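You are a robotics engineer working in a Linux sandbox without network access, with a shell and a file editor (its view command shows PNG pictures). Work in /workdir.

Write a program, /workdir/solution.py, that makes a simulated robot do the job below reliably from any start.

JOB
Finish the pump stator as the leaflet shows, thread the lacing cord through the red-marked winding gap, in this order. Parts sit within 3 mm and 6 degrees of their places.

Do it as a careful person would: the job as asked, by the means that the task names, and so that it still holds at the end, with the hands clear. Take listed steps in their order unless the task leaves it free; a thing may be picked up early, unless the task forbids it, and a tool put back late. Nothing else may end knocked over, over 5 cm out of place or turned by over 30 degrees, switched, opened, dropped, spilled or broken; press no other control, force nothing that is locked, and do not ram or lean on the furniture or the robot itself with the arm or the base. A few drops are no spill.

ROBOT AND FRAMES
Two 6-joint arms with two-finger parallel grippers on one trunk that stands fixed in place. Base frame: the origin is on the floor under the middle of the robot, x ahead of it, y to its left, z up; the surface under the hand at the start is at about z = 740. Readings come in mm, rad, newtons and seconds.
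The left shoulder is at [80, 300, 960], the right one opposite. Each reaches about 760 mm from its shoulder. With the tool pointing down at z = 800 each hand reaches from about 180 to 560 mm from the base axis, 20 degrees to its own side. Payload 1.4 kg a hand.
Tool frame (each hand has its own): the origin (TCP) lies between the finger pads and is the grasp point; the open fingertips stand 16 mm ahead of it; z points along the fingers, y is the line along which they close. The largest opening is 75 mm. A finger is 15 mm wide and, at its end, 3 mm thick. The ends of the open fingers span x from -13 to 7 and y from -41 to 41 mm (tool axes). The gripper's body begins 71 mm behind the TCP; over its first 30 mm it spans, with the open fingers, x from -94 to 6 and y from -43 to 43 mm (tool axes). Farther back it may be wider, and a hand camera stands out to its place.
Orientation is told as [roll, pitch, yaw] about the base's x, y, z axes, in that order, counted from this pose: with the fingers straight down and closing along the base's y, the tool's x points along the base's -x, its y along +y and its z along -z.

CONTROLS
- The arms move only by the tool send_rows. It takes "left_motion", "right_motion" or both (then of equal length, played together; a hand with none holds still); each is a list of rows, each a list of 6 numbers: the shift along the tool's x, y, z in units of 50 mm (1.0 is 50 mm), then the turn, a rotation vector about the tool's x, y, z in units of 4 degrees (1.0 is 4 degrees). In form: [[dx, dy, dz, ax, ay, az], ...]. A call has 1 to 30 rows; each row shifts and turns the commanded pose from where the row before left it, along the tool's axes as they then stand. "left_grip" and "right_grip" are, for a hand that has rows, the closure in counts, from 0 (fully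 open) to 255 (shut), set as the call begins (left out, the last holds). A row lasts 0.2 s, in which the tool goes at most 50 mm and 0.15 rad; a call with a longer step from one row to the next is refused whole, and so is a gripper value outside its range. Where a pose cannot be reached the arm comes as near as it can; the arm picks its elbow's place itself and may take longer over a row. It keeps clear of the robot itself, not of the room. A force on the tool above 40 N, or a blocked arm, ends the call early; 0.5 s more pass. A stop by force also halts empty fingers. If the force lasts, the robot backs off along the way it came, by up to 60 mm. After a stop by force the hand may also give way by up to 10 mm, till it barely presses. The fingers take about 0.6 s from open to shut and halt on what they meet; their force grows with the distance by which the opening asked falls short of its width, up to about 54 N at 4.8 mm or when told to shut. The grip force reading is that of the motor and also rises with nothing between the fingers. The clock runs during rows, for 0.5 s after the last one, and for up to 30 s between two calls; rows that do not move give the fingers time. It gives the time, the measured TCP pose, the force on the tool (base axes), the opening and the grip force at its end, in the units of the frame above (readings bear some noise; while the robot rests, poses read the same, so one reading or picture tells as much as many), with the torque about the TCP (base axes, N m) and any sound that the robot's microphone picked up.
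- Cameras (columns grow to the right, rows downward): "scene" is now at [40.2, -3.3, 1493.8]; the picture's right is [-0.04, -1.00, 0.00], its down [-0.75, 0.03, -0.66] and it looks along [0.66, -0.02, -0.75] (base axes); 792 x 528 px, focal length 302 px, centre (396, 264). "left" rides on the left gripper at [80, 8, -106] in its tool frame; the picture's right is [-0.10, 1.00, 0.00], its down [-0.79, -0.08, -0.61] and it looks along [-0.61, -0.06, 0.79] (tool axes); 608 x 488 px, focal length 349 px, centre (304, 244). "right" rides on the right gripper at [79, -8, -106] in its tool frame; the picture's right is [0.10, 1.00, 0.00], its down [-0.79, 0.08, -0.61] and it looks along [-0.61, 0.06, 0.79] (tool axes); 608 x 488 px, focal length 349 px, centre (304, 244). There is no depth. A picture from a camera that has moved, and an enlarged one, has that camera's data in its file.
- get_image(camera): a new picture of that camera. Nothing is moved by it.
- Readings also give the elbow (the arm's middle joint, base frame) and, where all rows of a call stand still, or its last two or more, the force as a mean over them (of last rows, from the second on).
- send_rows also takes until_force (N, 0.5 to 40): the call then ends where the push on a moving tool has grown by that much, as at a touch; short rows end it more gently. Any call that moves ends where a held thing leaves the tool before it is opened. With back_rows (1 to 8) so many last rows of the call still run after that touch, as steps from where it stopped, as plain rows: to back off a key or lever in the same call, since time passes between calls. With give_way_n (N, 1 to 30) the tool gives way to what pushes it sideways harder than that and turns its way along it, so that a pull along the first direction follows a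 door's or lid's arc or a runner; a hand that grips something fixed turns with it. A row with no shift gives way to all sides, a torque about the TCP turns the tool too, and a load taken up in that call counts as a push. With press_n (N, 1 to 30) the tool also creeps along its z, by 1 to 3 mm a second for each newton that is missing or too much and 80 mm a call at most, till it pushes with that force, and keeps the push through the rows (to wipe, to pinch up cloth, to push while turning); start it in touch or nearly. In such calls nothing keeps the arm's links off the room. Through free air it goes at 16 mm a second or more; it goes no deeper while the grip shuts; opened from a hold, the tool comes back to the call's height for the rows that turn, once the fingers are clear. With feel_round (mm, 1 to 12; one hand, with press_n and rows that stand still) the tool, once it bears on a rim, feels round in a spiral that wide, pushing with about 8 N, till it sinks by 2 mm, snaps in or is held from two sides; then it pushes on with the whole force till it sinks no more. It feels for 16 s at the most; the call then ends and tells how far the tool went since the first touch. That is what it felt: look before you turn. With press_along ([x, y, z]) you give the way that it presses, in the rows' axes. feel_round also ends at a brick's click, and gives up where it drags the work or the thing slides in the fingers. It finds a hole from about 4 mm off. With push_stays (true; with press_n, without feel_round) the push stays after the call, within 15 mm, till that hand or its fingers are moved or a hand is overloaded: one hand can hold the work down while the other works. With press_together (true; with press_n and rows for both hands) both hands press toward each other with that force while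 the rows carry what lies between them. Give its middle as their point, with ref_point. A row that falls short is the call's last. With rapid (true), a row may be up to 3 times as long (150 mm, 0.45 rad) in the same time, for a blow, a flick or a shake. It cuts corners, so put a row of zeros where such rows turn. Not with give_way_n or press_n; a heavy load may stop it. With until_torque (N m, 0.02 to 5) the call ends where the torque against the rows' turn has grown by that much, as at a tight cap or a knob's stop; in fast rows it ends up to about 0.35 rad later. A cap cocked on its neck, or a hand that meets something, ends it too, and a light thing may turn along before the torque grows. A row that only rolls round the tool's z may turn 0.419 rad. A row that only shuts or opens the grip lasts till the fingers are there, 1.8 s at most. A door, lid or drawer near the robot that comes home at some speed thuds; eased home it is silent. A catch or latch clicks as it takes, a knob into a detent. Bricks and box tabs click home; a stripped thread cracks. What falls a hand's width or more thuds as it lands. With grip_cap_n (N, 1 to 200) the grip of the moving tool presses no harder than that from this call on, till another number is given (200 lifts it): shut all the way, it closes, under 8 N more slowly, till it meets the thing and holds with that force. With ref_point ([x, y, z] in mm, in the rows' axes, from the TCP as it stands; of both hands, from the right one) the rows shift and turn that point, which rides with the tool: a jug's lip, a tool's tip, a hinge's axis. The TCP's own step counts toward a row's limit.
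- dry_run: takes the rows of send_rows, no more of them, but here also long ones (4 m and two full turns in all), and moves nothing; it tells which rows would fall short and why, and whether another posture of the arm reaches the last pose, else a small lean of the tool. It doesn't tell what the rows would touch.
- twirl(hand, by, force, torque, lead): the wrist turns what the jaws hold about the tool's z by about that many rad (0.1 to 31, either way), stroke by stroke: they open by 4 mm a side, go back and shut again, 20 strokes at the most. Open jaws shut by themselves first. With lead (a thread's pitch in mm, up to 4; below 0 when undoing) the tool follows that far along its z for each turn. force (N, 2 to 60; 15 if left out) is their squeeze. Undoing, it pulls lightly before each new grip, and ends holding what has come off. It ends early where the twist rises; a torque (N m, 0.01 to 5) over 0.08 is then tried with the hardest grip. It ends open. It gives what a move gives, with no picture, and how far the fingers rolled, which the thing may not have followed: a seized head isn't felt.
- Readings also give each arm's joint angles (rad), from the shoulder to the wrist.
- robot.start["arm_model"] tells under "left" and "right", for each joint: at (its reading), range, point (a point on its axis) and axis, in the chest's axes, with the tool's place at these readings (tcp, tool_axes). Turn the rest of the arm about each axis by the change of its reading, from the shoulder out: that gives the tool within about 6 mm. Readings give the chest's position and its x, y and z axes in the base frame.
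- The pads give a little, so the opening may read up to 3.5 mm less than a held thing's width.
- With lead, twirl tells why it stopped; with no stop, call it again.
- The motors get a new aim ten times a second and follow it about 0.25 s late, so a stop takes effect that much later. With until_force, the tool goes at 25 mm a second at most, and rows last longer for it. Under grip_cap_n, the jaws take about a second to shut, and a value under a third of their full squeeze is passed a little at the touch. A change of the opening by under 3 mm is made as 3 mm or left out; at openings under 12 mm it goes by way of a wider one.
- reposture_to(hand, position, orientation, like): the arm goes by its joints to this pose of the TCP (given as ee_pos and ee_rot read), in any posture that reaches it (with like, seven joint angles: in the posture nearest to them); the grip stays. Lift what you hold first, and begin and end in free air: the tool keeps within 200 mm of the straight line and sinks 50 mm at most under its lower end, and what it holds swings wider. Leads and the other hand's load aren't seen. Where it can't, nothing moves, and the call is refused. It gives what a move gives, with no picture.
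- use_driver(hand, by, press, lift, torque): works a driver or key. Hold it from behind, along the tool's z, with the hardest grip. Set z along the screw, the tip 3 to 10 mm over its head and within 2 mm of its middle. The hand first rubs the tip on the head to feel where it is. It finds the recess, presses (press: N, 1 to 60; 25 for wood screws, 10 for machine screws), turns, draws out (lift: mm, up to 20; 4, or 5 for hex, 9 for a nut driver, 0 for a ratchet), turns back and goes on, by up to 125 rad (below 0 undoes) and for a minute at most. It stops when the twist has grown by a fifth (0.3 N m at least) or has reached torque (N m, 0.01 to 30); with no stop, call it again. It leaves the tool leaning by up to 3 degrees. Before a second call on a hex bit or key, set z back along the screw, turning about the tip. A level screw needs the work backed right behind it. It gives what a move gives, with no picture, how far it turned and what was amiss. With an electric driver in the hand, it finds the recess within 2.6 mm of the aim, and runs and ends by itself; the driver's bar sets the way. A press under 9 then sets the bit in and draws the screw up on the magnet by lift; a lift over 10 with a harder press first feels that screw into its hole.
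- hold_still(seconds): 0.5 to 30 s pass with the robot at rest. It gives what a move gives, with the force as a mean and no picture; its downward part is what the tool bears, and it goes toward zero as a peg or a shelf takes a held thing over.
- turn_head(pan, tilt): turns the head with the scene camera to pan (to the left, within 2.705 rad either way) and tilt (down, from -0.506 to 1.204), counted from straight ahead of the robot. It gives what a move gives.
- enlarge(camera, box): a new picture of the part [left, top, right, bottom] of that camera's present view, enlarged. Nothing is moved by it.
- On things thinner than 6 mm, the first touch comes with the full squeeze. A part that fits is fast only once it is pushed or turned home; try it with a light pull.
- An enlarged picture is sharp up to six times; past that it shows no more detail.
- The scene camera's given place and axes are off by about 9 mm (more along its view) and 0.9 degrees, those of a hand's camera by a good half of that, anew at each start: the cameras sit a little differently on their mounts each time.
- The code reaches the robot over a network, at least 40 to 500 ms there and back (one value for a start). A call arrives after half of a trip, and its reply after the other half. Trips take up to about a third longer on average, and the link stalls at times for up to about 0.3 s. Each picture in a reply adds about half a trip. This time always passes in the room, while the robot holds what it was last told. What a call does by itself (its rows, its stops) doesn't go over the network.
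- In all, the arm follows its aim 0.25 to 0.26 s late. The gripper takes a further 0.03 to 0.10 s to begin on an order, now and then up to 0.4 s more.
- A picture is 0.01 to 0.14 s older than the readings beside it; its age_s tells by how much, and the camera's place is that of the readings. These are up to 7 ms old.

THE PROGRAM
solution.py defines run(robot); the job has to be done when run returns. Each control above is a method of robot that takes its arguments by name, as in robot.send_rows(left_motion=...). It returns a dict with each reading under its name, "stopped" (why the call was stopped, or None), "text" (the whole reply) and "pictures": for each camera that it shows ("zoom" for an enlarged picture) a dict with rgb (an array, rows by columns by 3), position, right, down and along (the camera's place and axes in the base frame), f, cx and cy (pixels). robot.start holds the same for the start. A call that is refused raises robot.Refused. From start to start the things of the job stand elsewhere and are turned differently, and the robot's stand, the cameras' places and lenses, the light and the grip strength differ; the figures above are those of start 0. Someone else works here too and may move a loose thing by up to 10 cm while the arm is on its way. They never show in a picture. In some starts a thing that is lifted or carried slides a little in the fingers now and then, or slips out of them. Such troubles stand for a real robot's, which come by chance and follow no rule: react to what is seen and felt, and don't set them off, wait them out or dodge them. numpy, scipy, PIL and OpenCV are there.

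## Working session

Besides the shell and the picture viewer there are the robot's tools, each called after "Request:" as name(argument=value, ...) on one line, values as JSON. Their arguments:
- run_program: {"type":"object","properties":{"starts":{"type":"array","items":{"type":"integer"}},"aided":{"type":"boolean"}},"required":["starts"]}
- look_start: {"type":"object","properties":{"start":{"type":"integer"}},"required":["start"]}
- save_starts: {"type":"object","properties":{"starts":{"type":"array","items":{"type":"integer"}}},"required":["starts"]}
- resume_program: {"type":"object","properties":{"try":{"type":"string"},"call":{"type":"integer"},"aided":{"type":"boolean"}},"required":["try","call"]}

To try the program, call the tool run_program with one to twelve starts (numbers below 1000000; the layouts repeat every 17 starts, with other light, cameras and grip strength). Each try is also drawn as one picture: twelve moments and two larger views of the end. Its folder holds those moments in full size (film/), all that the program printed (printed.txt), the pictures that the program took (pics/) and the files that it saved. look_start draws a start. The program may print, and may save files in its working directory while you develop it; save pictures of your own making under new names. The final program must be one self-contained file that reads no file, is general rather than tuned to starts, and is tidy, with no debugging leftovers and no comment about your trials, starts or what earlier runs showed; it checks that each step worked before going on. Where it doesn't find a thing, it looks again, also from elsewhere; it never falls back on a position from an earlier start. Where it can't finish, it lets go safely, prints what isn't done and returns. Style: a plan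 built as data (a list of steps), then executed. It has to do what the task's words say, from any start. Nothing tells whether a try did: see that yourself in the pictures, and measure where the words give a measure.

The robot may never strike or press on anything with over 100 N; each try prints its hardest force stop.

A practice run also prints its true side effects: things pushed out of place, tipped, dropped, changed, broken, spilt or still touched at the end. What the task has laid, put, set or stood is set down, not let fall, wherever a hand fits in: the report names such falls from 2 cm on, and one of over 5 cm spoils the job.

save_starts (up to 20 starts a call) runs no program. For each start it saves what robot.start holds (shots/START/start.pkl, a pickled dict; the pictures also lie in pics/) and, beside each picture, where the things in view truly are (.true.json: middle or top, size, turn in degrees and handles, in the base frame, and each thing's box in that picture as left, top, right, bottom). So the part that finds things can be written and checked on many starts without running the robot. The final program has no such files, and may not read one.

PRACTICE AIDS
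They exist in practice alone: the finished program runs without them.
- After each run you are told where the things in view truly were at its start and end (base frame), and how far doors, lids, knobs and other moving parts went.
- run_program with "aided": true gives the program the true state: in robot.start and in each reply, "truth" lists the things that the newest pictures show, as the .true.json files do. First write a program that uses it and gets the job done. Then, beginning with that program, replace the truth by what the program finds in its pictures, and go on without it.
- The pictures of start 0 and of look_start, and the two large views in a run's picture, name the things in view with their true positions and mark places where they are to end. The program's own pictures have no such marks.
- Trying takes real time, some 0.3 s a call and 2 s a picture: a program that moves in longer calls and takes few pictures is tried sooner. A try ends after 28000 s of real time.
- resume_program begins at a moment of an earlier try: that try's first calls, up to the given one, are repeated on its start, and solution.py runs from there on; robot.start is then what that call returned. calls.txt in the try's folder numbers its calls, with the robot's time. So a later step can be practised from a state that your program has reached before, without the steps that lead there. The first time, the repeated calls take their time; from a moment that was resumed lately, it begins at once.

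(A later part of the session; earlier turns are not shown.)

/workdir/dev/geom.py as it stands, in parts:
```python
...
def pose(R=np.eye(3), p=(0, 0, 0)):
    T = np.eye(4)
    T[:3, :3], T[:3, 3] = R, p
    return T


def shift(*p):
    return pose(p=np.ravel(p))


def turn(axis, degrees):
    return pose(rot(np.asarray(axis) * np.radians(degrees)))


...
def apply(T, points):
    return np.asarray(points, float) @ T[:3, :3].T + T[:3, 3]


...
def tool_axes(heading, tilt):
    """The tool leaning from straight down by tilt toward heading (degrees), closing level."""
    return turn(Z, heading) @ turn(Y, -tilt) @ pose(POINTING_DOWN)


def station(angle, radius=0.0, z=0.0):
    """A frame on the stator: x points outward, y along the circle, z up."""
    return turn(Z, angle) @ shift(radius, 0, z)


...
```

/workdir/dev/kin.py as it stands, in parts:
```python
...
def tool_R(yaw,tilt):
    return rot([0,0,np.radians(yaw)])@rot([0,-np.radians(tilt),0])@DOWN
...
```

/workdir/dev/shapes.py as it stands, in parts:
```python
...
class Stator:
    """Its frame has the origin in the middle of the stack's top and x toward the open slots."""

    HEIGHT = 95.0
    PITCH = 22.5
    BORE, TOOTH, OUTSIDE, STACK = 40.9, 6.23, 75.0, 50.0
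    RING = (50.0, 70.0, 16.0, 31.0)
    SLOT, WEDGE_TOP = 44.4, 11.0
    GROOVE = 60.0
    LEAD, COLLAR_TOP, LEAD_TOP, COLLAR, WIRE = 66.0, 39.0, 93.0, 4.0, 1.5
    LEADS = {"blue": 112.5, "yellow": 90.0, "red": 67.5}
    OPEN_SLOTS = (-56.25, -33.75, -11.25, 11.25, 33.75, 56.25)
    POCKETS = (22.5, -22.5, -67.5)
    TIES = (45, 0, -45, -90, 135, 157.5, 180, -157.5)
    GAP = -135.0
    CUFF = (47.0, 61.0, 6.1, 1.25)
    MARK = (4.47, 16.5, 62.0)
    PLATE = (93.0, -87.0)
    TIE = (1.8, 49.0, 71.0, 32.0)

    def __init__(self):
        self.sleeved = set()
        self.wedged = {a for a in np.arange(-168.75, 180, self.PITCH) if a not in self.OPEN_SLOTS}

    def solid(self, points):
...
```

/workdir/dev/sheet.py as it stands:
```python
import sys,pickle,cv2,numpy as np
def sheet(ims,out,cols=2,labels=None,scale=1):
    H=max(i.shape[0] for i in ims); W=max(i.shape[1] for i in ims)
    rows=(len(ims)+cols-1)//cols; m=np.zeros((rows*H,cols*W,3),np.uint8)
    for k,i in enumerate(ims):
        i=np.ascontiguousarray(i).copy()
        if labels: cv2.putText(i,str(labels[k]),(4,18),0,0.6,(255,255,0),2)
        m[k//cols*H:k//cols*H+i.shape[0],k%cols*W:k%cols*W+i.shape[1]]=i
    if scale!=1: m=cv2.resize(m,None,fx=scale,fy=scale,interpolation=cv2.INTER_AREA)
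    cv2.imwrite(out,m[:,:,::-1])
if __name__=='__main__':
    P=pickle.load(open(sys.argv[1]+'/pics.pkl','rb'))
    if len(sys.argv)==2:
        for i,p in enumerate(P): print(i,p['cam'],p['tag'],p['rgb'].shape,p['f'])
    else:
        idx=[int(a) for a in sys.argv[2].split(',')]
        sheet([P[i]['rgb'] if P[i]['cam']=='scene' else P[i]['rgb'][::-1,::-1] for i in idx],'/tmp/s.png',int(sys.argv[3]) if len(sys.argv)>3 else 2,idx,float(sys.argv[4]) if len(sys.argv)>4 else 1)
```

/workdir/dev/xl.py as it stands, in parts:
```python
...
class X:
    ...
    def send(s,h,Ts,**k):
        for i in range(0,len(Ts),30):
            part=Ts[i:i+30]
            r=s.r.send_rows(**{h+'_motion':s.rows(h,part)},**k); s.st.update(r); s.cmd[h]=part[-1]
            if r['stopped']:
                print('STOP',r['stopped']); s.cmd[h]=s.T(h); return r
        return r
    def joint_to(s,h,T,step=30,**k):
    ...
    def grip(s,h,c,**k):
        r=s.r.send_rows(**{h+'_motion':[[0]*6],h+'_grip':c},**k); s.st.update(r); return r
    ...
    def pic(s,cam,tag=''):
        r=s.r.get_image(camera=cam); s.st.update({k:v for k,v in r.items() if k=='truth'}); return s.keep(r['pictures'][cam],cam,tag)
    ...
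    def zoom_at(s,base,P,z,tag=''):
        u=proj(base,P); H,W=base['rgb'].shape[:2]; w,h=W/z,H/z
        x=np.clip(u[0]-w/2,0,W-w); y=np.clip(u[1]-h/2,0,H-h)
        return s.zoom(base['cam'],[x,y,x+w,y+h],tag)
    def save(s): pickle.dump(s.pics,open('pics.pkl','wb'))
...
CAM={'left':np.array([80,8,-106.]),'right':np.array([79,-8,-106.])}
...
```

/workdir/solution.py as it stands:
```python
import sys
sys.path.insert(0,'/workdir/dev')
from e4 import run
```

View /tmp/s.png

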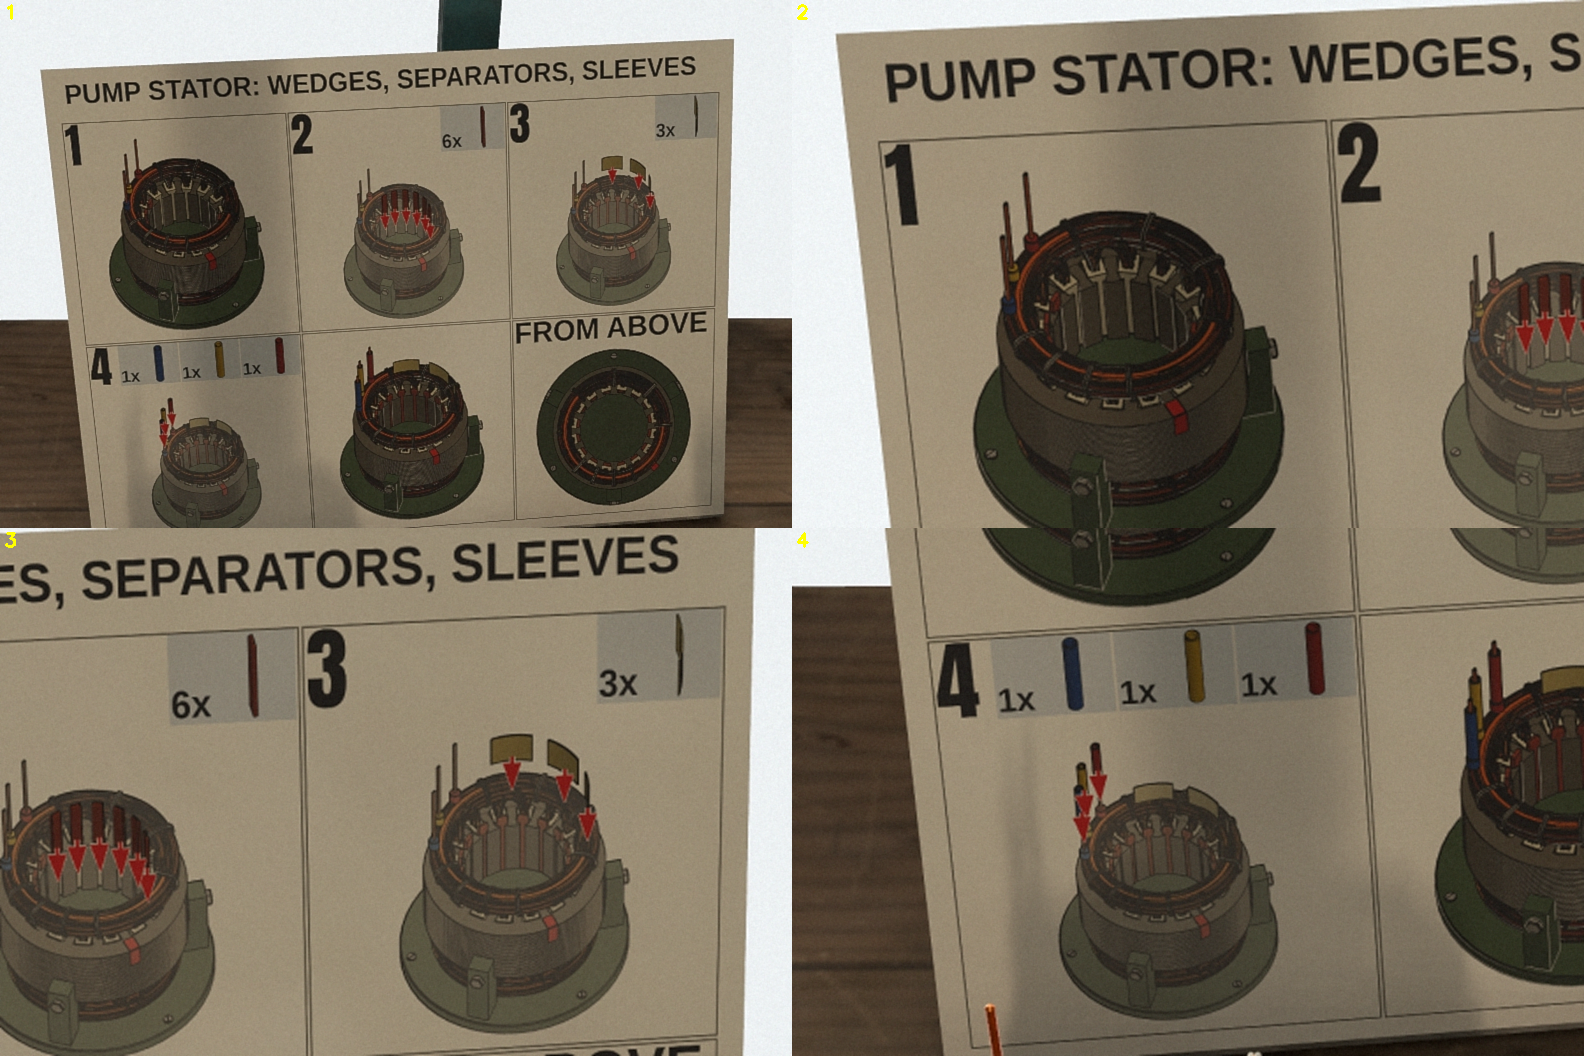

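```bash
cd /workdir; cut -c1-260 runs/004_start7/printed.txt | head -70; python3 - <<'E'
import pickle
s=pickle.load(open('/workdir/shots/0/start.pkl','rb'))
print(s['arm_model']['left']); print(s.keys())
E
```

```text
/workdir/runs/004_start7 True
[0, 0, 0, 0, 0, 0] 1 0.9 [397.7, 300.3, 883.4] [-0.005, 0.0, 0.001] [-0.003, 0.471, 0.0, 1.627, 1.045, 1.566, -0.002] [-0.8, 0.1, 0.2] [] 1.19
time: 0.9
left_ee_pos: [397.7, 300.3, 883.4]
left_ee_rot: [-0.005, 0.0, 0.001]
left_wrist_force: [-0.8, 0.1, 0.2]
left_mean force: [0.08, -0.02, -0.03]
left_torque: [0.01, -0.03, -0.01]
left_opening: 75.0
left_grip_force: 0.0
left_joint angles: [-0.003, 0.471, 0.0, 1.627, 1.045, 1.566, -0.002]
left_elbow: [200.0, 300.1, 1194.9]
right_ee_pos: [394.0, -303.4, 883.1]
right_ee_rot: [-0.012, 0.017, -0.002]
right_wrist_force: [0.3, 0.3, 0.3]
right_mean force: [0.14, 0.23, 0.14]
right_torque: [-0.02, 0.0, 0.03]
right_opening: 75.0
right_grip_force: 0.0
right_joint angles: [-0.003, 0.475, 0.0, 1.627, 1.058, 1.583, -0.002]
right_elbow: [200.9, -300.2, 1195.1]
left joints allow a turn about the tool's z of: [2.094, -2.094]
chest position: [-0.0, 0.0, 959.9]
chest axes: [[1.0, 0.0, 0.0], [0.0, 1.0, 0.0], [0.0, 0.0, 1.0]]
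head pan, tilt: [0.255, 0.949]
dict_keys(['stopped', 'text', 'time', 'left_ee_pos', 'left_ee_rot', 'left_wrist_force', 'left_mean force', 'left_torque', 'left_opening', 'left_grip_force', 'left_joint angles', 'left_elbow', 'right_ee_pos', 'right_ee_rot', 'right_wrist_force', 'right_mean for
[0, 0, 0, 0, 0, 0] 1 2.0 [397.7, 300.3, 883.4] [-0.005, 0.0, 0.001] [-0.003, 0.471, 0.0, 1.627, 1.045, 1.566, -0.002] [-0.2, -0.4, -0.3] [] 1.27
[0, 0, 0, 0, 0, 0] 1 3.0 [397.7, 300.3, 883.4] [-0.005, 0.0, 0.001] [-0.003, 0.471, 0.0, 1.627, 1.045, 1.566, -0.002] [0.9, -0.2, -1.0] [] 1.13
[0, 0, -0.5, 0, 0, 0] 2 4.2 [396.7, 300.5, 931.7] [-0.005, 0.007, 0.0] [-0.003, 0.436, 0.0, 1.484, 1.227, 1.566, -0.002] [-2.4, -0.5, -1.6] [] 1.58
[0, 0, 0, 0, 0, 0] 1 5.2 [397.1, 300.6, 931.7] [-0.005, 0.005, 0.002] [-0.003, 0.436, 0.0, 1.484, 1.225, 1.566, -0.003] [0.2, 0.2, -0.8] [] 1.19
[0, 0, 0, 0, 0, 0] 1 6.3 [397.1, 300.6, 931.7] [-0.005, 0.005, 0.002] [-0.003, 0.436, 0.0, 1.484, 1.225, 1.566, -0.003] [0.0, 0.8, -1.0] [] 1.98
[0, 0, -0.04, 0, 0, 0] 1 7.3 [396.7, 301.1, 933.1] [-0.005, 0.007, 0.002] [-0.005, 0.436, 0.0, 1.478, 1.234, 1.566, -0.002] [-5.1, -0.7, -1.0] [] 1.39
[0, 0, -0.04, 0, 0, 0] 1 8.3 [396.2, 301.2, 935.1] [-0.005, 0.004, 0.003] [-0.005, 0.431, 0.0, 1.478, 1.237, 1.566, -0.003] [4.9, -0.2, 0.6] [] 1.01
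[0, 0, -0.04, 0, 0, 0] 1 9.4 [396.4, 300.3, 938.3] [-0.005, 0.005, 0.002] [-0.003, 0.433, 0.0, 1.464, 1.251, 1.566, -0.002] [-0.8, -0.1, -1.0] [] 1.02
[0, 0, -0.04, 0, 0, 0] 1 10.5 [397.5, 300.5, 940.6] [-0.005, 0.004, 0.002] [-0.003, 0.433, 0.0, 1.454, 1.258, 1.566, -0.002] [-1.9, 0.4, -0.5] [] 1.01
[0, 0, -0.04, 0, 0, 0] 1 11.5 [398.2, 300.1, 943.4] [-0.005, 0.0, 0.002] [-0.003, 0.431, 0.0, 1.443, 1.267, 1.566, -0.002] [-0.4, -0.5, -0.8] [] 1.13
[0, 0, -0.04, 0, 0, 0] 1 12.5 [396.9, 300.1, 944.2] [-0.005, 0.005, 0.002] [-0.003, 0.431, 0.0, 1.442, 1.274, 1.566, -0.002] [-1.8, 0.3, -1.6] [] 0.91
[0, 0, -0.04, 0, 0, 0] 1 13.6 [397.7, 301.1, 947.0] [-0.005, 0.002, 0.004] [-0.005, 0.431, 0.0, 1.429, 1.283, 1.566, -0.002] [5.6, 0.5, 0.8] [] 1.02
[0, 0, -0.04, 0, 0, 0] 1 14.6 [398.1, 300.1, 948.7] [-0.005, 0.002, 0.002] [-0.002, 0.431, 0.0, 1.422, 1.29, 1.566, -0.002] [-0.8, -0.3, 0.0] [] 1.08
[0, 0, 0.04, 0, 0, 0] 1 15.6 [398.3, 299.9, 948.7] [-0.005, 0.0, 0.002] [-0.002, 0.431, 0.0, 1.424, 1.286, 1.566, 0.0] [2.8, 0.9, 0.9] [] 1.25
[0, 0, 0.04, 0, 0, 0] 1 16.6 [397.4, 300.5, 945.2] [-0.005, 0.003, 0.002] [-0.003, 0.431, 0.0, 1.436, 1.276, 1.566, -0.002] [0.9, -0.2, 0.9] [] 1.4
[0, 0, 0.04, 0, 0, 0] 1 17.7 [397.5, 300.1, 943.5] [-0.005, 0.003, 0.002] [-0.002, 0.431, 0.0, 1.443, 1.271, 1.566, 0.0] [1.3, 0.4, 1.0] [] 1.3
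[0, 0, 0.04, 0, 0, 0] 1 18.7 [397.6, 299.7, 941.9] [-0.005, 0.003, 0.002] [-0.002, 0.431, 0.0, 1.449, 1.264, 1.566, 0.0] [0.2, -0.3, 0.3] [] 1.11
[0, 0, 0.04, 0, 0, 0] 1 20.0 [398.3, 299.8, 939.9] [-0.005, 0.0, 0.002] [-0.002, 0.433, 0.0, 1.456, 1.253, 1.566, 0.0] [-3.5, -0.4, 0.3] [] 1.23
[0, 0, 0.04, 0, 0, 0] 1 21.0 [398.0, 299.8, 938.5] [-0.005, 0.0, 0.002] [-0.002, 0.433, 0.0, 1.463, 1.246, 1.566, 0.0] [0.6, 1.2, 0.1] [] 1.23
[0, 0, 0.04, 0, 0, 0] 1 22.0 [397.2, 300.0, 936.2] [-0.005, 0.002, 0.002] [-0.003, 0.431, 0.0, 1.471, 1.241, 1.566, 0.0] [1.0, -0.3, 0.5] [] 1.38
[0, 0, 0.04, 0, 0, 0] 1 23.1 [397.8, 300.0, 935.7] [-0.005, 0.0, 0.002] [-0.003, 0.433, 0.0, 1.473, 1.236, 1.566, 0.0] [0.7, -0.5, 0.7] [] 1.19
[0, 0, 0.04, 0, 0, 0] 1 24.1 [397.9, 300.4, 933.5] [-0.005, -0.002, 0.003] [-0.003, 0.431, 0.0, 1.482, 1.225, 1.566, -0.002] [5.7, 0.0, 1.4] [] 1.15
[0, 0, 0.04, 0, 0, 0] 1 25.1 [397.2, 300.1, 930.5] [-0.005, 0.0, 0.002] [-0.003, 0.433, 0.0, 1.494, 1.215, 1.566, 0.0] [0.6, -0.1, 0.9] [] 1.32
[0, 0, 0.04, 0, 0, 0] 1 26.2 [397.1, 300.1, 928.6] [-0.005, 0.0, 0.002] [-0.003, 0.433, 0.0, 1.501, 1.208, 1.566, 0.0] [1.4, 0.9, 0.7] [] 1.24
[0, 0, 0.04, 0, 0, 0] 1 27.2 [397.1, 300.4, 926.5] [-0.005, -0.002, 0.002] [-0.003, 0.433, 0.0, 1.51, 1.197, 1.566, -0.002] [0.9, -1.1, 1.0] [] 1.23
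[0, 0.04, 0, 0, 0, 0] 1 28.4 [396.7, 302.5, 926.4] [-0.005, -0.002, 0.002] [-0.009, 0.433, 0.0, 1.51, 1.199, 1.566, -0.009] [2.4, 0.2, 0.4] [] 1.13
[0, 0.04, 0, 0, 0, 0] 1 29.4 [397.2, 304.5, 926.1] [-0.005, -0.002, 0.002] [-0.014, 0.433, 0.0, 1.51, 1.197, 1.566, -0.012] [-1.6, -0.1, -1.7] [] 1.06
[0, 0.04, 0, 0, 0, 0] 1 30.5 [397.4, 305.8, 926.2] [-0.005, -0.002, 0.002] [-0.017, 0.433, 0.0, 1.51, 1.196, 1.566, -0.016] [-1.5, -0.7, -0.2] [] 1.06
[0, 0.04, 0, 0, 0, 0] 1 31.5 [397.2, 308.1, 925.7] [-0.005, -0.002, 0.002] [-0.023, 0.433, 0.0, 1.51, 1.196, 1.566, -0.021] [-1.4, -0.5, 0.0] [] 1.02
[0, 0.04, 0, 0, 0, 0] 1 32.6 [397.1, 310.1, 926.1] [-0.005, -0.002, 0.002] [-0.03, 0.433, 0.0, 1.51, 1.196, 1.566, -0.028] [-0.5, 1.1, -0.1] [] 1.59
[0, 0.04, 0, 0, 0, 0] 1 33.6 [397.4, 311.5, 925.8] [-0.005, -0.002, 0.002] [-0.033, 0.435, 0.0, 1.51, 1.196, 1.566, -0.031] [-1.2, 0.6, 0.7] [] 1.27
[0, -0.04, 0, 0, 0, 0] 1 34.7 [397.5, 310.5, 925.7] [-0.005, -0.002, 0.0] [-0.03, 0.435, 0.0, 1.51, 1.196, 1.566, -0.03] [-1.5, 0.0, -0.1] [] 1.22
[0, -0.04, 0, 0, 0, 0] 1 35.7 [397.4, 309.5, 925.7] [-0.005, -0.002, 0.0] [-0.028, 0.435, 0.0, 1.51, 1.196, 1.566, -0.026] [-1.7, -0.2, 0.9] [] 1.21
[0, -0.04, 0, 0, 0, 0] 1 36.7 [397.5, 307.3, 925.9] [-0.005, -0.002, 0.0] [-0.021, 0.435, 0.0, 1.51, 1.196, 1.566, -0.021] [0.6, 0.6, 0.3] [] 1.05
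[0, -0.04, 0, 0, 0, 0] 1 37.7 [397.3, 304.6, 925.9] [-0.005, -0.002, 0.0] [-0.016, 0.435, 0.0, 1.51, 1.197, 1.566, -0.014] [-2.6, -0.4, -0.8] [] 1.42
[0, -0.04, 0, 0, 0, 0] 1 38.8 [397.6, 303.0, 926.2] [-0.005, -0.002, 0.0] [-0.01, 0.435, 0.0, 1.506, 1.199, 1.566, -0.009] [-1.5, 0.3, -0.1] [] 1.31
[0, -0.04, 0, 0, 0, 0] 1 39.8 [398.0, 301.0, 926.1] [-0.005, -0.002, 0.0] [-0.005, 0.436, 0.0, 1.506, 1.197, 1.566, -0.005] [0.9, 0.6, -0.4] [] 1.17
[0, -0.04, 0, 0, 0, 0] 1 40.9 [398.0, 298.8, 925.8] [-0.005, -0.002, 0.0] [0.002, 0.436, 0.0, 1.506, 1.197, 1.566, 0.002] [0.0, 0.4, 0.1] [] 1.33
[0, -0.04, 0, 0, 0, 0] 1 41.9 [398.3, 296.8, 925.3] [-0.005, 0.0, 0.0] [0.005, 0.44, 0.0, 1.504, 1.197, 1.566, 0.005] [-4.6, 1.1, -0.7] [] 1.26
[0, -0.04, 0, 0, 0, 0] 1 42.9 [398.3, 295.5, 925.0] [-0.005, 0.0, 0.0] [0.009, 0.44, 0.0, 1.504, 1.197, 1.566, 0.009] [-3.8, -0.6, -0.1] [] 1.43
[0, -0.04, 0, 0, 0, 0] 1 44.0 [398.1, 293.9, 925.1] [-0.005, 0.0, 0.0] [0.014, 0.44, 0.0, 1.504, 1.197, 1.566, 0.014] [-0.9, -0.2, -0.7] [] 1.32
{'stopped': None, 'text': 'left hand would fall short: row 3, 4 (row 3: joint 4 at its end (1 is at the shoulder); short by 49.0 mm and 0.0 rad; no clear posture reaches the last pose from here; it does with the tool turned by [0.367, -0.367, 0.0] rad about th
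{'at': [-0.00419, 0.47281, 0.00017, 1.62734, 1.0376, 1.57446, -0.00192], 'range': [[-2.58309, 3.01942], [-1.53589, 2.05949], [0.0, 0.0], [0.03491, 3.05433], [-1.53589, 1.53589], [0.03491, 3.10669], [-2.05949, 2.05949]], 'point': [[60.0, 300.0, -40.9], [80.0, 300.1, 0.0], [80.0, 300.1, 0.0], [200.2, 300.6, 235.0], [442.0, 301.6, 163.1], [481.8, 301.8, 89.3], [442.4, 301.8, 53.8]], 'axis': [[0.0, 0.0, -1.0], [-0.0043, 1.0, 0.0], [0.0, 0.0, 0.0], [-0.0043, 1.0, 0.0], [-0.0043, 1.0, 0.0], [1.0, 0.0043, 0.0038], [-0.0038, -0.0038, 1.0]], 'slides': [False, False, False, False, False, False, False], 'tcp': [398.9, 302.2, -77.4], 'tool_axes': [[-1.0, -0.0024, -0.0038], [-0.0024, 1.0, 0.0037], [0.0038, 0.0038, -1.0]]}
dict_keys(['stopped', 'text', 'time', 'left_ee_pos', 'left_ee_rot', 'left_wrist_force', 'left_torque', 'left_opening', 'left_grip_force', 'left_joint angles', 'left_elbow', 'right_ee_pos', 'right_ee_rot', 'right_wrist_force', 'right_torque', 'right_opening', 'right_grip_force', 'right_joint angles', 'right_elbow', 'chest position', 'chest axes', 'head pan, tilt', 'pictures', 'arm_model'])
```

```bash
cd /workdir; python3 dev/sheet.py runs/006_start0 1,7,9,4,5,13 3 0.9; cat dev/e3.py
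```

```text
from xl import *
def run(robot):
    x=X(robot); S=np.array([600,50,0.])
    def view(h,c,yaw,tilt,tag,zs):
        T=cam_pose(h,c,yaw,tilt); print(tag,T[:3,3].round())
        if x.joint_to(h,T) is None: return
        x.send(h,[x.cmd[h]]*2)
        b=x.pic(h,tag)
        for P,z in zs: x.zoom_at(b,P,z,tag)
    x.joint_to('left',pose(tool_R(0,0),[380,200,880]))
    x.grip('left',255)
    x.joint_to('right',pose(tool_R(45,25),[380,-250,950]))
    view('right',[360,-200,930],90,53,'side',[([350,200,940],2),([380,200,890],6),([300,200,990],5)])
    b=x.pic('left','closed'); x.zoom_at(b,[380,200,880],4,'closed')
    x.joint_to('left',pose(tool_R(-90,0),[360,200,880]))
    b=x.pic('right','back'); x.zoom_at(b,[360,200,940],2,'back')
    x.joint_to('left',pose(tool_R(90,0),[360,200,880]))
    b=x.pic('right','front'); x.zoom_at(b,[360,200,940],2,'front'); x.zoom_at(b,[360,200,890],6,'front')
    x.grip('left',200)
    x.zoom_at(b,[360,200,890],6,'front')
    b=x.pic('left','200'); x.zoom_at(b,[360,200,880],4,'200')
    print(x.st['left_opening'])
    x.save()
```

View /tmp/s.png

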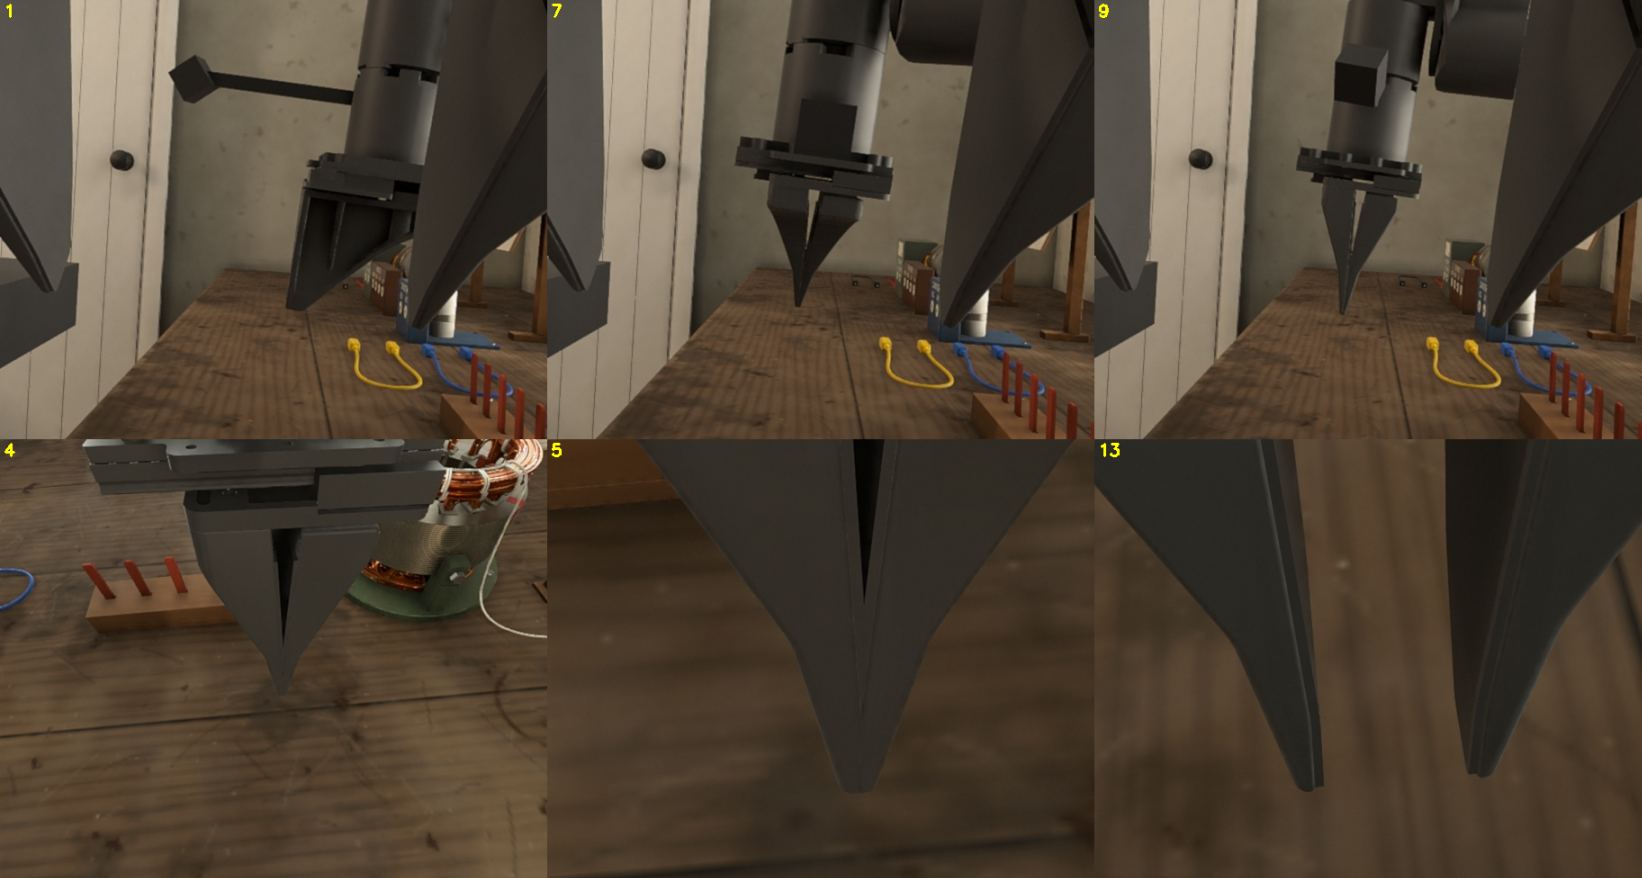

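```bash
cd /workdir; cat > dev/body.py <<'E'
from shapes import *

# ---------------------------------------------------------------- the arm's build


class Linkage:
    """Joints: swing, shoulder, elbow, wrist pitch, wrist side, roll; all zero stands straight up."""

    LINKS = ((0, 0, 0), (20.0, 0, 0), (0, 0, 264.0), (0, 0, 252.2), (0, 0, 73.8), (0, 0, 0))
    AXES = (Z, Y, Y, Y, X, Z)
    TOOL = (43.5, 0, 166.7)
    LOW = np.array([-2.5, -1.5, 0.0, -1.29, -1.53, -2.05])
    HIGH = np.array([2.5, 2.05, 2.8, 1.77, 1.53, 2.05])

    def __init__(self, root):
        self.root = np.asarray(root, float)

    def frames(self, joints):
        T, frames = shift(self.root), []
        for link, axis, angle in zip(self.LINKS, self.AXES, joints):
            T = T @ pose(rot(axis * angle), link)
            frames.append(T)
        return frames + [T @ shift(self.TOOL)]

    def tool(self, joints):
        return self.frames(joints)[-1]

    def solve(self, T):
        """The joint angles for a tool pose, and how many mm the arm could stretch farther."""
        upper, fore, last = (link[2] for link in self.LINKS[2:5])
        wrist = T[:3, 3] - T[:3, :3] @ self.TOOL - self.root
        swing = np.arctan2(wrist[1], wrist[0])
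        R = rot(-Z * swing) @ T[:3, :3]
        pitch = np.pi - np.arctan2(R[0, 2], -R[2, 2])
        side, roll = -np.arcsin(np.clip(R[1, 2], -1, 1)), np.arctan2(R[1, 0], R[1, 1])
        ahead = np.hypot(*wrist[:2]) - self.LINKS[1][0] - last * np.sin(pitch)
        up = wrist[2] - last * np.cos(pitch)
        span = np.hypot(ahead, up)
        elbow = np.arccos(np.clip((span ** 2 - upper ** 2 - fore ** 2) / (2 * upper * fore), -1, 1))
        shoulder = np.arctan2(ahead, up) - np.arctan2(fore * np.sin(elbow), upper + fore * np.cos(elbow))
        return np.array([swing, shoulder, elbow, pitch - shoulder - elbow, side, roll]), upper + fore - span

    def spare(self, T):
        """What is left to the nearest limit, counting a degree of a joint as 2 mm of stretch."""
        joints, stretch = self.solve(T)
        left = np.delete(np.minimum(joints - self.LOW, self.HIGH - joints), 2)
        return min(stretch, 2 * np.degrees(left.min()), 2 * np.degrees(self.HIGH[2] - joints[2]))


def box_distance(points, middle, half):
    beyond = np.abs(points - middle) - half
    return np.linalg.norm(np.maximum(beyond, 0), axis=-1) + np.minimum(beyond.max(-1), 0)


def rod_distance(points, a, b, radius):
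    a, way = np.asarray(a, float), np.subtract(b, a)
    along = np.clip((points - a) @ way / (way @ way), 0, 1)
    return np.linalg.norm(points - a - along[..., None] * way, axis=-1) - radius


def line(a, b, step):
    return np.linspace(a, b, int(np.linalg.norm(np.subtract(b, a)) / step) + 2)


class Gripper:
    """The hand's shape in its tool frame."""

    FRONT, TIP, ROOT = 7.0, 16.0, -71.0
    BACK = ((-71, -47, -35, -19, -1, 16), (-88, -88, -64, -42, -24, -5))
    THICK = ((-71, -45, -40, -12, 16), (21, 21, 19, 7.4, 2.2))
    BODY = ((-44, 0, -79), (50, 43, 8))
    MOTOR = ((-43.5, 0, -110), (-43.5, 0, -175), 31)

    def __init__(self, side):
        self.camera = np.array([90, 8 * side, -120.0])
        self.stick = (self.camera * (0, 1, 1) - X * 15, self.camera, 6)
        self.stored = {}

    def balls(self, opening):
        """Rows of centre and radius that cover its surface."""
        opening = round(opening)
        if opening not in self.stored:
            skin = []
            for z in np.r_[np.arange(self.TIP, -14, -2.0), np.arange(-14, self.ROOT, -3.0)]:
                back, thick = np.interp(z, *self.BACK), np.interp(z, *self.THICK)
                rim = [line((self.FRONT, 0, z), (self.FRONT, thick, z), 3),
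                       line((self.FRONT, thick, z), (back, thick, z), 3 if z > -14 else 9),
                       line((back, thick, z), (back, 0, z), 4)]
                skin += [(np.vstack(rim) + Y * opening / 2) * (1, side, 1) for side in (-1, 1)]
            middle, half = np.array(self.BODY)
            corners = [middle + half * (x, y, 1) for x, y in ((1, 1), (1, -1), (-1, -1), (-1, 1), (1, 1))]
            skin += [line(a, b, 4) - Z * drop for a, b in zip(corners, corners[1:]) for drop in (0, 8, 16)]
            skin = np.vstack(skin)
            rods = [(line(a, b, radius / 2), radius) for a, b, radius in (self.MOTOR, self.stick)]
            rods.append((self.camera[None], 16))
            self.stored[opening] = np.vstack([np.c_[skin, np.zeros(len(skin))]]
                                             + [np.c_[spots, np.full(len(spots), r)] for spots, r in rods])
        return self.stored[opening]

    def distance(self, points, opening):
        x, y, z = points.T
        beside = np.abs(y) - opening / 2
        finger = np.max([x - self.FRONT, (np.interp(z, *self.BACK) - x) * 0.65, -beside,
                         (beside - np.interp(z, *self.THICK)) * 0.92, z - self.TIP, self.ROOT - z], 0)
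        return np.min([finger, box_distance(points, *self.BODY), rod_distance(points, *self.MOTOR),
                       rod_distance(points, *self.stick), np.linalg.norm(points - self.camera, axis=1) - 16], 0)
E
cat > dev/feas.py <<'E'
from body import *
import itertools
np.set_printoptions(precision=1,suppress=True,linewidth=200)
L={'left':Linkage((60,300,960)),'right':Linkage((60,-300,960))}
G={'left':Gripper(1),'right':Gripper(-1)}
def stator_dist(p,sleeved=(),seps=()):
    x,y,z=p.T; r=np.hypot(x,y); rz=np.c_[r,z]
    d=[z+95,box_distance(rz,(58,-45),(17,45)),box_distance(rz,(60,24),(6,3.5))-4.5,box_distance(rz,(54,8),(7,8)),box_distance(rz,(47,-91),(47,4))]
    for c,a in Stator.LEADS.items():
        f=station(a,66)[:3,3]
        d.append(rod_distance(p,f+Z*31,f+Z*91.5,1.5)); d.append(rod_distance(p,f+Z*31,f+Z*(80 if c in sleeved else 35),4.2))
    for a in (180,60,-60):
        d.append(box_distance(apply(inv(station(a)),p),(85,0,-58),(12,10,35)))
    for a in seps:
        d.append(box_distance(apply(inv(station(a)),p),(59,0,31),(2,17,14)))
    return np.min(d,0)
def clear(h,T,w,**k):
    b=G[h].balls(w); return (stator_dist(apply(T,b[:,:3]),**k)-b[:,3]).min()
LAY=[(600,50),(600,0),(600,-50),(550,100),(550,50),(550,0),(550,-50),(500,150)]
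if __name__=='__main__':
  for a in (22.5,-22.5,-67.5):
    for S in LAY:
        W=shift(*S,835); out=[]
        for h in L:
          for d in(-90,90):
            for off in(-12,-8,0,8,12):
              for t in range(0,92,3):
                # pad point 4 mm inside the tip's middle, 5 below the sheet top
                def at(depth): return station(a+np.degrees(off/60),60,31-depth+28-5)@tool_axes(d,t)@shift(-1,0,-11)
                sp=min(L[h].spare(W@at(k)) for k in(-8,12))
                if sp<4: continue
                c=[clear(h,at(k),4) for k in(4,12)]
                out.append((min(sp/3,c[0],6)+0.2*min(c[1],6),h,d,off,t,round(sp),round(c[0],1),round(c[1],1)))
        out.sort(reverse=True)
        print(a,S,[o[1:] for o in out[:3]])
E
time dev/py dev/feas.py | sed 's/np.float64//g'
```

```text
22.5 (600, 50) [('left', -90, -8, 72, 22, (0.2), (0.2)), ('left', -90, 0, 69, 43, (0.0), (0.0)), ('left', -90, -8, 75, 30, (-0.0), (-0.0))]
22.5 (600, 0) [('left', -90, -8, 72, 17, (0.2), (0.2)), ('left', -90, 0, 69, 36, (0.0), (0.0)), ('left', -90, -8, 75, 24, (-0.0), (-0.0))]
22.5 (600, -50) [('left', -90, -8, 72, 7, (0.2), (0.2)), ('left', -90, 0, 69, 24, (0.0), (0.0)), ('left', -90, -8, 75, 14, (-0.0), (-0.0))]
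22.5 (550, 100) [('left', -90, 8, 33, 8, (3.7), (-0.5)), ('left', -90, 0, 39, 11, (2.8), (-0.7)), ('left', -90, 12, 30, 5, (3.4), (-0.6))]
22.5 (550, 50) [('left', -90, 8, 36, 9, (0.7), (-0.8)), ('left', -90, 12, 33, 5, (0.5), (-1.1)), ('left', -90, -8, 72, 55, (0.2), (0.2))]
22.5 (550, 0) [('left', -90, -8, 72, 64, (0.2), (0.2)), ('left', -90, 0, 69, 81, (0.0), (0.0)), ('left', -90, -8, 75, 60, (-0.0), (-0.0))]
22.5 (550, -50) [('left', -90, -8, 72, 54, (0.2), (0.2)), ('left', -90, 0, 69, 71, (0.0), (0.0)), ('left', -90, -8, 75, 61, (-0.0), (-0.0))]
22.5 (500, 150) [('left', -90, 12, 18, 20, (11.4), (3.4)), ('left', -90, 12, 21, 30, (11.2), (3.2)), ('left', -90, 8, 21, 25, (11.2), (3.2))]
-22.5 (600, 50) [('right', 90, 12, 90, 20, (12.0), (4.0)), ('right', 90, 8, 90, 33, (12.0), (4.0)), ('right', 90, 0, 90, 56, (12.0), (4.0))]
-22.5 (600, 0) [('right', 90, 12, 90, 32, (12.0), (4.0)), ('right', 90, 8, 90, 45, (12.0), (4.0)), ('right', 90, 0, 90, 64, (12.0), (4.0))]
-22.5 (600, -50) [('right', 90, 12, 90, 30, (12.0), (4.0)), ('right', 90, 8, 90, 38, (12.0), (4.0)), ('right', 90, 0, 90, 54, (12.0), (4.0))]
-22.5 (550, 100) [('right', 90, 12, 90, 51, (12.0), (4.0)), ('right', 90, 8, 90, 63, (12.0), (4.0)), ('right', 90, 0, 90, 69, (12.0), (4.0))]
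-22.5 (550, 50) [('right', 90, 12, 90, 53, (12.0), (4.0)), ('right', 90, 8, 90, 61, (12.0), (4.0)), ('right', 90, 0, 90, 61, (12.0), (4.0))]
-22.5 (550, 0) [('right', 90, 12, 90, 42, (12.0), (4.0)), ('right', 90, 8, 90, 50, (12.0), (4.0)), ('right', 90, 0, 90, 56, (12.0), (4.0))]
-22.5 (550, -50) [('right', 90, 12, 90, 32, (12.0), (4.0)), ('right', 90, 8, 90, 39, (12.0), (4.0)), ('right', 90, 0, 90, 52, (12.0), (4.0))]
-22.5 (500, 150) [('right', 90, 12, 90, 74, (12.0), (4.0)), ('right', 90, 8, 90, 69, (12.0), (4.0)), ('right', 90, 0, 90, 60, (12.0), (4.0))]
-67.5 (600, 50) [('right', 90, 12, 90, 48, (12.0), (4.0)), ('right', 90, 8, 90, 46, (12.0), (4.0)), ('right', 90, 0, 90, 44, (12.0), (4.0))]
-67.5 (600, 0) [('right', 90, 12, 90, 41, (12.0), (4.0)), ('right', 90, 8, 90, 39, (12.0), (4.0)), ('right', 90, 0, 90, 36, (12.0), (4.0))]
-67.5 (600, -50) [('right', 90, 12, 90, 36, (12.0), (4.0)), ('right', 90, 8, 90, 34, (12.0), (4.0)), ('right', 90, 0, 90, 30, (12.0), (4.0))]
-67.5 (550, 100) [('right', 90, 12, 90, 41, (12.0), (4.0)), ('right', 90, 8, 90, 40, (12.0), (4.0)), ('right', 90, 0, 90, 39, (12.0), (4.0))]
-67.5 (550, 50) [('right', 90, 12, 90, 32, (12.0), (4.0)), ('right', 90, 8, 90, 31, (12.0), (4.0)), ('right', 90, 0, 90, 29, (12.0), (4.0))]
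-67.5 (550, 0) [('right', 90, 12, 90, 25, (12.0), (4.0)), ('right', 90, 8, 90, 23, (12.0), (4.0)), ('right', 90, 0, 90, 20, (12.0), (4.0))]
-67.5 (550, -50) [('right', 90, 12, 90, 20, (12.0), (4.0)), ('left', 90, 0, 90, 20, (12.0), (4.0)), ('left', 90, -8, 90, 38, (12.0), (4.0))]
-67.5 (500, 150) [('right', 90, 12, 90, 38, (12.0), (4.0)), ('right', 90, 8, 90, 38, (12.0), (4.0)), ('right', 90, 0, 90, 38, (12.0), (4.0))]
real	0m11.524s
user	0m11.088s
sys	0m0.100s
```

```bash
cd /workdir; cat > dev/feas2.py <<'E'
from feas import *
LP=np.vstack([line(station(a,66,33)[:3,3],station(a,66,92)[:3,3],2) for a in Stator.LEADS.values()])
def clear2(h,T,w):
    return min(clear(h,T,w),G[h].distance(apply(inv(T),LP),w).min()-1.5)
def sep_grasp(d,s,dip,t):
    # d=-90: hand comes from +y ; s = position of the lower tip corner toward the hand's side
    back=min(17-s,dip*np.tan(np.radians(t))); fore=min(17+s,dip/np.tan(np.radians(t)),12*np.cos(np.radians(t)))
    mid=s+(back-fore)/2; sg=-np.sign(d)
    return shift(-60,0,0)@station(sg*np.degrees(mid/60),60,28-dip)@shift(0,sg*(s-mid),0)@tool_axes(d,t)@shift(-7,0,-16),back+fore,mid
if __name__=='__main__':
  a=22.5
  for S in LAY:
    W=shift(*S,835); out=[]
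    for s in(-12,-8,-4,0,4,8):
      for dip in (6,8):
       for t in range(18,86,4):
        g,ov,mid=sep_grasp(-90,s,dip,t)
        for lean in(0,5,10,15):
          for yaw in(0,-3):
            def at(depth): return station(a,60,31-depth)@turn(Z,yaw)@turn(Y,lean)@g
            sp=min(L['left'].spare(W@at(k)) for k in(-8,6))
            if sp<6: continue
            c=clear2('left',at(5),3)
            out.append((min(sp/4,c,4)-0.1*lean+0.2*yaw,s,dip,t,lean,yaw,round(mid),round(sp),round(float(c),1)))
    out.sort(reverse=True)
    print(S,'all',[o[1:] for o in out[:2]],' s>=-4',[o[1:] for o in out if o[1]>=-4][:2])
E
time dev/py dev/feas2.py | sed 's/np.float64//g'
```

```text
(600, 50) all [(-12, 6, 74, 15, 0, -2, 15, 1.7), (-8, 6, 70, 15, 0, -1, 7, 2.3)]  s>=-4 [(-4, 6, 70, 15, -3, 3, 8, 2.6), (4, 6, 66, 15, -3, 9, 11, 1.2)]
(600, 0) all [(-12, 6, 74, 15, 0, -2, 11, 1.7), (-8, 6, 74, 15, -3, 2, 12, 2.1)]  s>=-4 [(4, 6, 66, 15, -3, 9, 6, 1.2), (0, 6, 70, 15, -3, 7, 15, 1.1)]
(600, -50) all [(8, 6, 70, 15, -3, 11, 17, 0.6), (4, 6, 70, 15, -3, 9, 11, 0.6)]  s>=-4 [(8, 6, 70, 15, -3, 11, 17, 0.6), (4, 6, 70, 15, -3, 9, 11, 0.6)]
(550, 100) all [(0, 6, 42, 0, 0, -1, 15, 3.6), (4, 8, 38, 0, 0, 2, 11, 4.2)]  s>=-4 [(0, 6, 42, 0, 0, -1, 15, 3.6), (4, 8, 38, 0, 0, 2, 11, 4.2)]
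(550, 50) all [(-12, 6, 62, 10, 0, -8, 17, 4.0), (8, 6, 38, 0, 0, 7, 10, 2.8)]  s>=-4 [(8, 6, 38, 0, 0, 7, 10, 2.8), (-4, 6, 62, 15, 0, 0, 30, 3.6)]
(550, 0) all [(-8, 8, 62, 15, 0, -3, 18, 4.1), (-8, 6, 66, 15, 0, -3, 33, 4.1)]  s>=-4 [(-4, 6, 62, 15, 0, 0, 25, 3.6), (-4, 8, 62, 15, -3, 1, 19, 4.3)]
(550, -50) all [(-8, 6, 66, 15, 0, -3, 23, 4.1), (-12, 8, 66, 15, 0, -5, 17, 4.3)]  s>=-4 [(-4, 6, 62, 15, 0, 0, 15, 3.6), (-4, 6, 66, 15, -3, 1, 24, 4.4)]
(500, 150) all [(8, 8, 34, 0, 0, 6, 57, 5.7), (8, 8, 30, 0, 0, 5, 45, 9.8)]  s>=-4 [(8, 8, 34, 0, 0, 6, 57, 5.7), (8, 8, 30, 0, 0, 5, 45, 9.8)]
real	0m14.745s
user	0m13.914s
sys	0m0.149s
```

```bash
cd /workdir; cat > /tmp/f3.py <<'E'
from feas2 import *
a=22.5
for S in LAY:
    W=shift(*S,835); res=[]
    for lean in(0,-10,-15,-20,-25,-30):
      out=[]
      for s in(8,12,15):
       for dip in (6,9):
        for t in range(30,92,5):
          g,ov,mid=sep_grasp(90,s,dip,t)
          for flip in (0,):
            def at(depth): return station(a,60,31-depth)@turn(Y,lean)@g@turn(Z,flip)
            sp=min(L['right'].spare(W@at(k)) for k in(-5,6))
            out.append((round(sp),lean,s,dip,t,round(mid)))
      res.append(max(out))
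    print(S,res)
E
dev/py /tmp/f3.py | sed 's/np.float64//g'
```

```text
(600, 50) [(-38, 0, 15, 9, 90, 16), (-26, -10, 15, 6, 85, 16), (-18, -15, 15, 6, 85, 16), (-13, -20, 15, 6, 85, 16), (-4, -25, 15, 6, 80, 15), (5, -30, 15, 6, 75, 15)]
(600, 0) [(-26, 0, 15, 9, 90, 16), (-20, -10, 15, 6, 85, 16), (-7, -15, 15, 6, 85, 16), (-1, -20, 15, 6, 85, 16), (5, -25, 15, 6, 80, 15), (12, -30, 15, 6, 75, 15)]
(600, -50) [(-95, 0, 15, 6, 85, 16), (-65, -10, 15, 6, 70, 15), (-47, -15, 15, 6, 65, 15), (-27, -20, 15, 6, 55, 14), (-6, -25, 15, 6, 50, 13), (15, -30, 15, 6, 50, 13)]
(550, 100) [(-7, 0, 15, 9, 90, 16), (6, -10, 15, 6, 85, 16), (13, -15, 15, 6, 85, 16), (20, -20, 15, 6, 80, 15), (28, -25, 15, 6, 80, 15), (37, -30, 15, 6, 75, 15)]
(550, 50) [(10, 0, 15, 9, 90, 16), (17, -10, 15, 9, 85, 16), (23, -15, 15, 6, 80, 15), (29, -20, 15, 6, 75, 15), (38, -25, 15, 6, 70, 15), (49, -30, 15, 6, 65, 15)]
(550, 0) [(6, 0, 15, 9, 90, 16), (12, -10, 15, 6, 80, 15), (17, -15, 15, 6, 75, 15), (28, -20, 15, 6, 70, 15), (42, -25, 15, 6, 65, 15), (57, -30, 15, 6, 55, 14)]
(550, -50) [(-4, 0, 15, 9, 90, 16), (-3, -10, 15, 6, 85, 16), (6, -15, 15, 6, 80, 15), (23, -20, 15, 6, 60, 14), (43, -25, 15, 6, 55, 14), (64, -30, 15, 6, 50, 13)]
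(500, 150) [(18, 0, 15, 9, 90, 16), (30, -10, 15, 6, 85, 16), (36, -15, 15, 6, 85, 16), (44, -20, 15, 6, 80, 15), (51, -25, 15, 6, 75, 15), (60, -30, 15, 6, 70, 15)]
```

```bash
cd /workdir
python3 - <<'E'
import re
s=open('/workdir/dev/shapes.py').read()
s=s.replace("66.0, 39.0, 93.0, 4.0, 1.5","66.0, 39.0, 93.0, 4.25, 1.4").replace("MARK = (4.47,","MARK = (4.55,")
open('/workdir/dev/shapes.py','w').write(s)
E
cat > dev/e5.py <<'E'
"""calibration data: many postures with the stator in view; fine steps"""
from xl import *
import body, feas, geom
def run(robot):
    x=X(robot); rng=np.random.default_rng(1)
    S=np.array([*[t for t in robot.start['truth'] if 'gap' in t['name']][0]['top'][:2],0])+[46,46,835] if [t for t in robot.start['truth'] if 'gap' in t['name']] else None
    print(S)
    def shot(h,tag,z=None):
        b=x.pic(h,tag); 
        d=np.linalg.norm(b['position']-S); z=np.clip(d/120,1,6)
        if z>1.3: x.zoom_at(b,S+[0,0,20],z,tag)
    robot.turn_head(pan=float(np.arctan2(S[1],S[0])),tilt=0.9)
    b=x.pic('scene','s'); x.zoom_at(b,S+[0,0,10],6,'s')
    for h,sg in(('left',1),('right',-1)):
        x.grip(h,0)
        x.joint_to(h,pose(tool_R(0,20),[400,300*sg,1000]))
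        n=0
        while n<22:
            yaw=rng.uniform(-100,100)-sg*20; t=rng.uniform(0,65)
            p=np.array([rng.uniform(350,660),S[1]+sg*rng.uniform(-60,380),rng.uniform(980,1040)])
            T=pose(tool_R(yaw,t),p)
            if feas.L[h].spare(T)<10 or p[1]*sg<-120: continue
            c=p+T[:3,:3]@CAM[h]; al=T[:3,:3]@np.array([-.61,-.06*sg,.79]); dn=T[:3,:3]@np.array([-.79,-.08*sg,-.61]); rt=np.cross(dn,al)
            d=S+[0,0,10]-c; u,v=d@rt/(d@al),d@dn/(d@al)
            if d@al<0 or abs(u)>0.55 or not -0.5<v<-0.05 or -d[2]/np.linalg.norm(d)<0.42: continue
            if x.joint_to(h,T) is None: continue
            x.send(h,[x.cmd[h]]*2); shot(h,f'pose{n}'); n+=1
        if h=='left':
            T=pose(tool_R(-20,35),S+[10,0,135]); x.joint_to(h,T); x.send(h,[x.cmd[h]]*2)
            b=x.pic(h,'fine'); 
            for ax in range(3):
                for st in [0.5]*6+[-0.5]*6:
                    T=T.copy(); T[ax,3]+=st; x.send(h,[T]); x.zoom_at(b,S+[20,0,10],2,'fine'); x.pics[-1]['cmd']=T
        x.joint_to(h,pose(tool_R(0,20),[400,300*sg,1000]))
    x.save()
E
sed -i 's/e4/e5/' solution.py; python3 - <<'E'
import json
print([t for t in json.load(open('/workdir/shots/3/pics/000_scene.true.json'))['things'] if 'gap' in t['name']])
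E
```

```text
[{'name': 'red-marked winding gap', 'top': [554.0, -46.0, 843.0], 'size': [13.0, 16.0], 'yaw': -45.0}]
```

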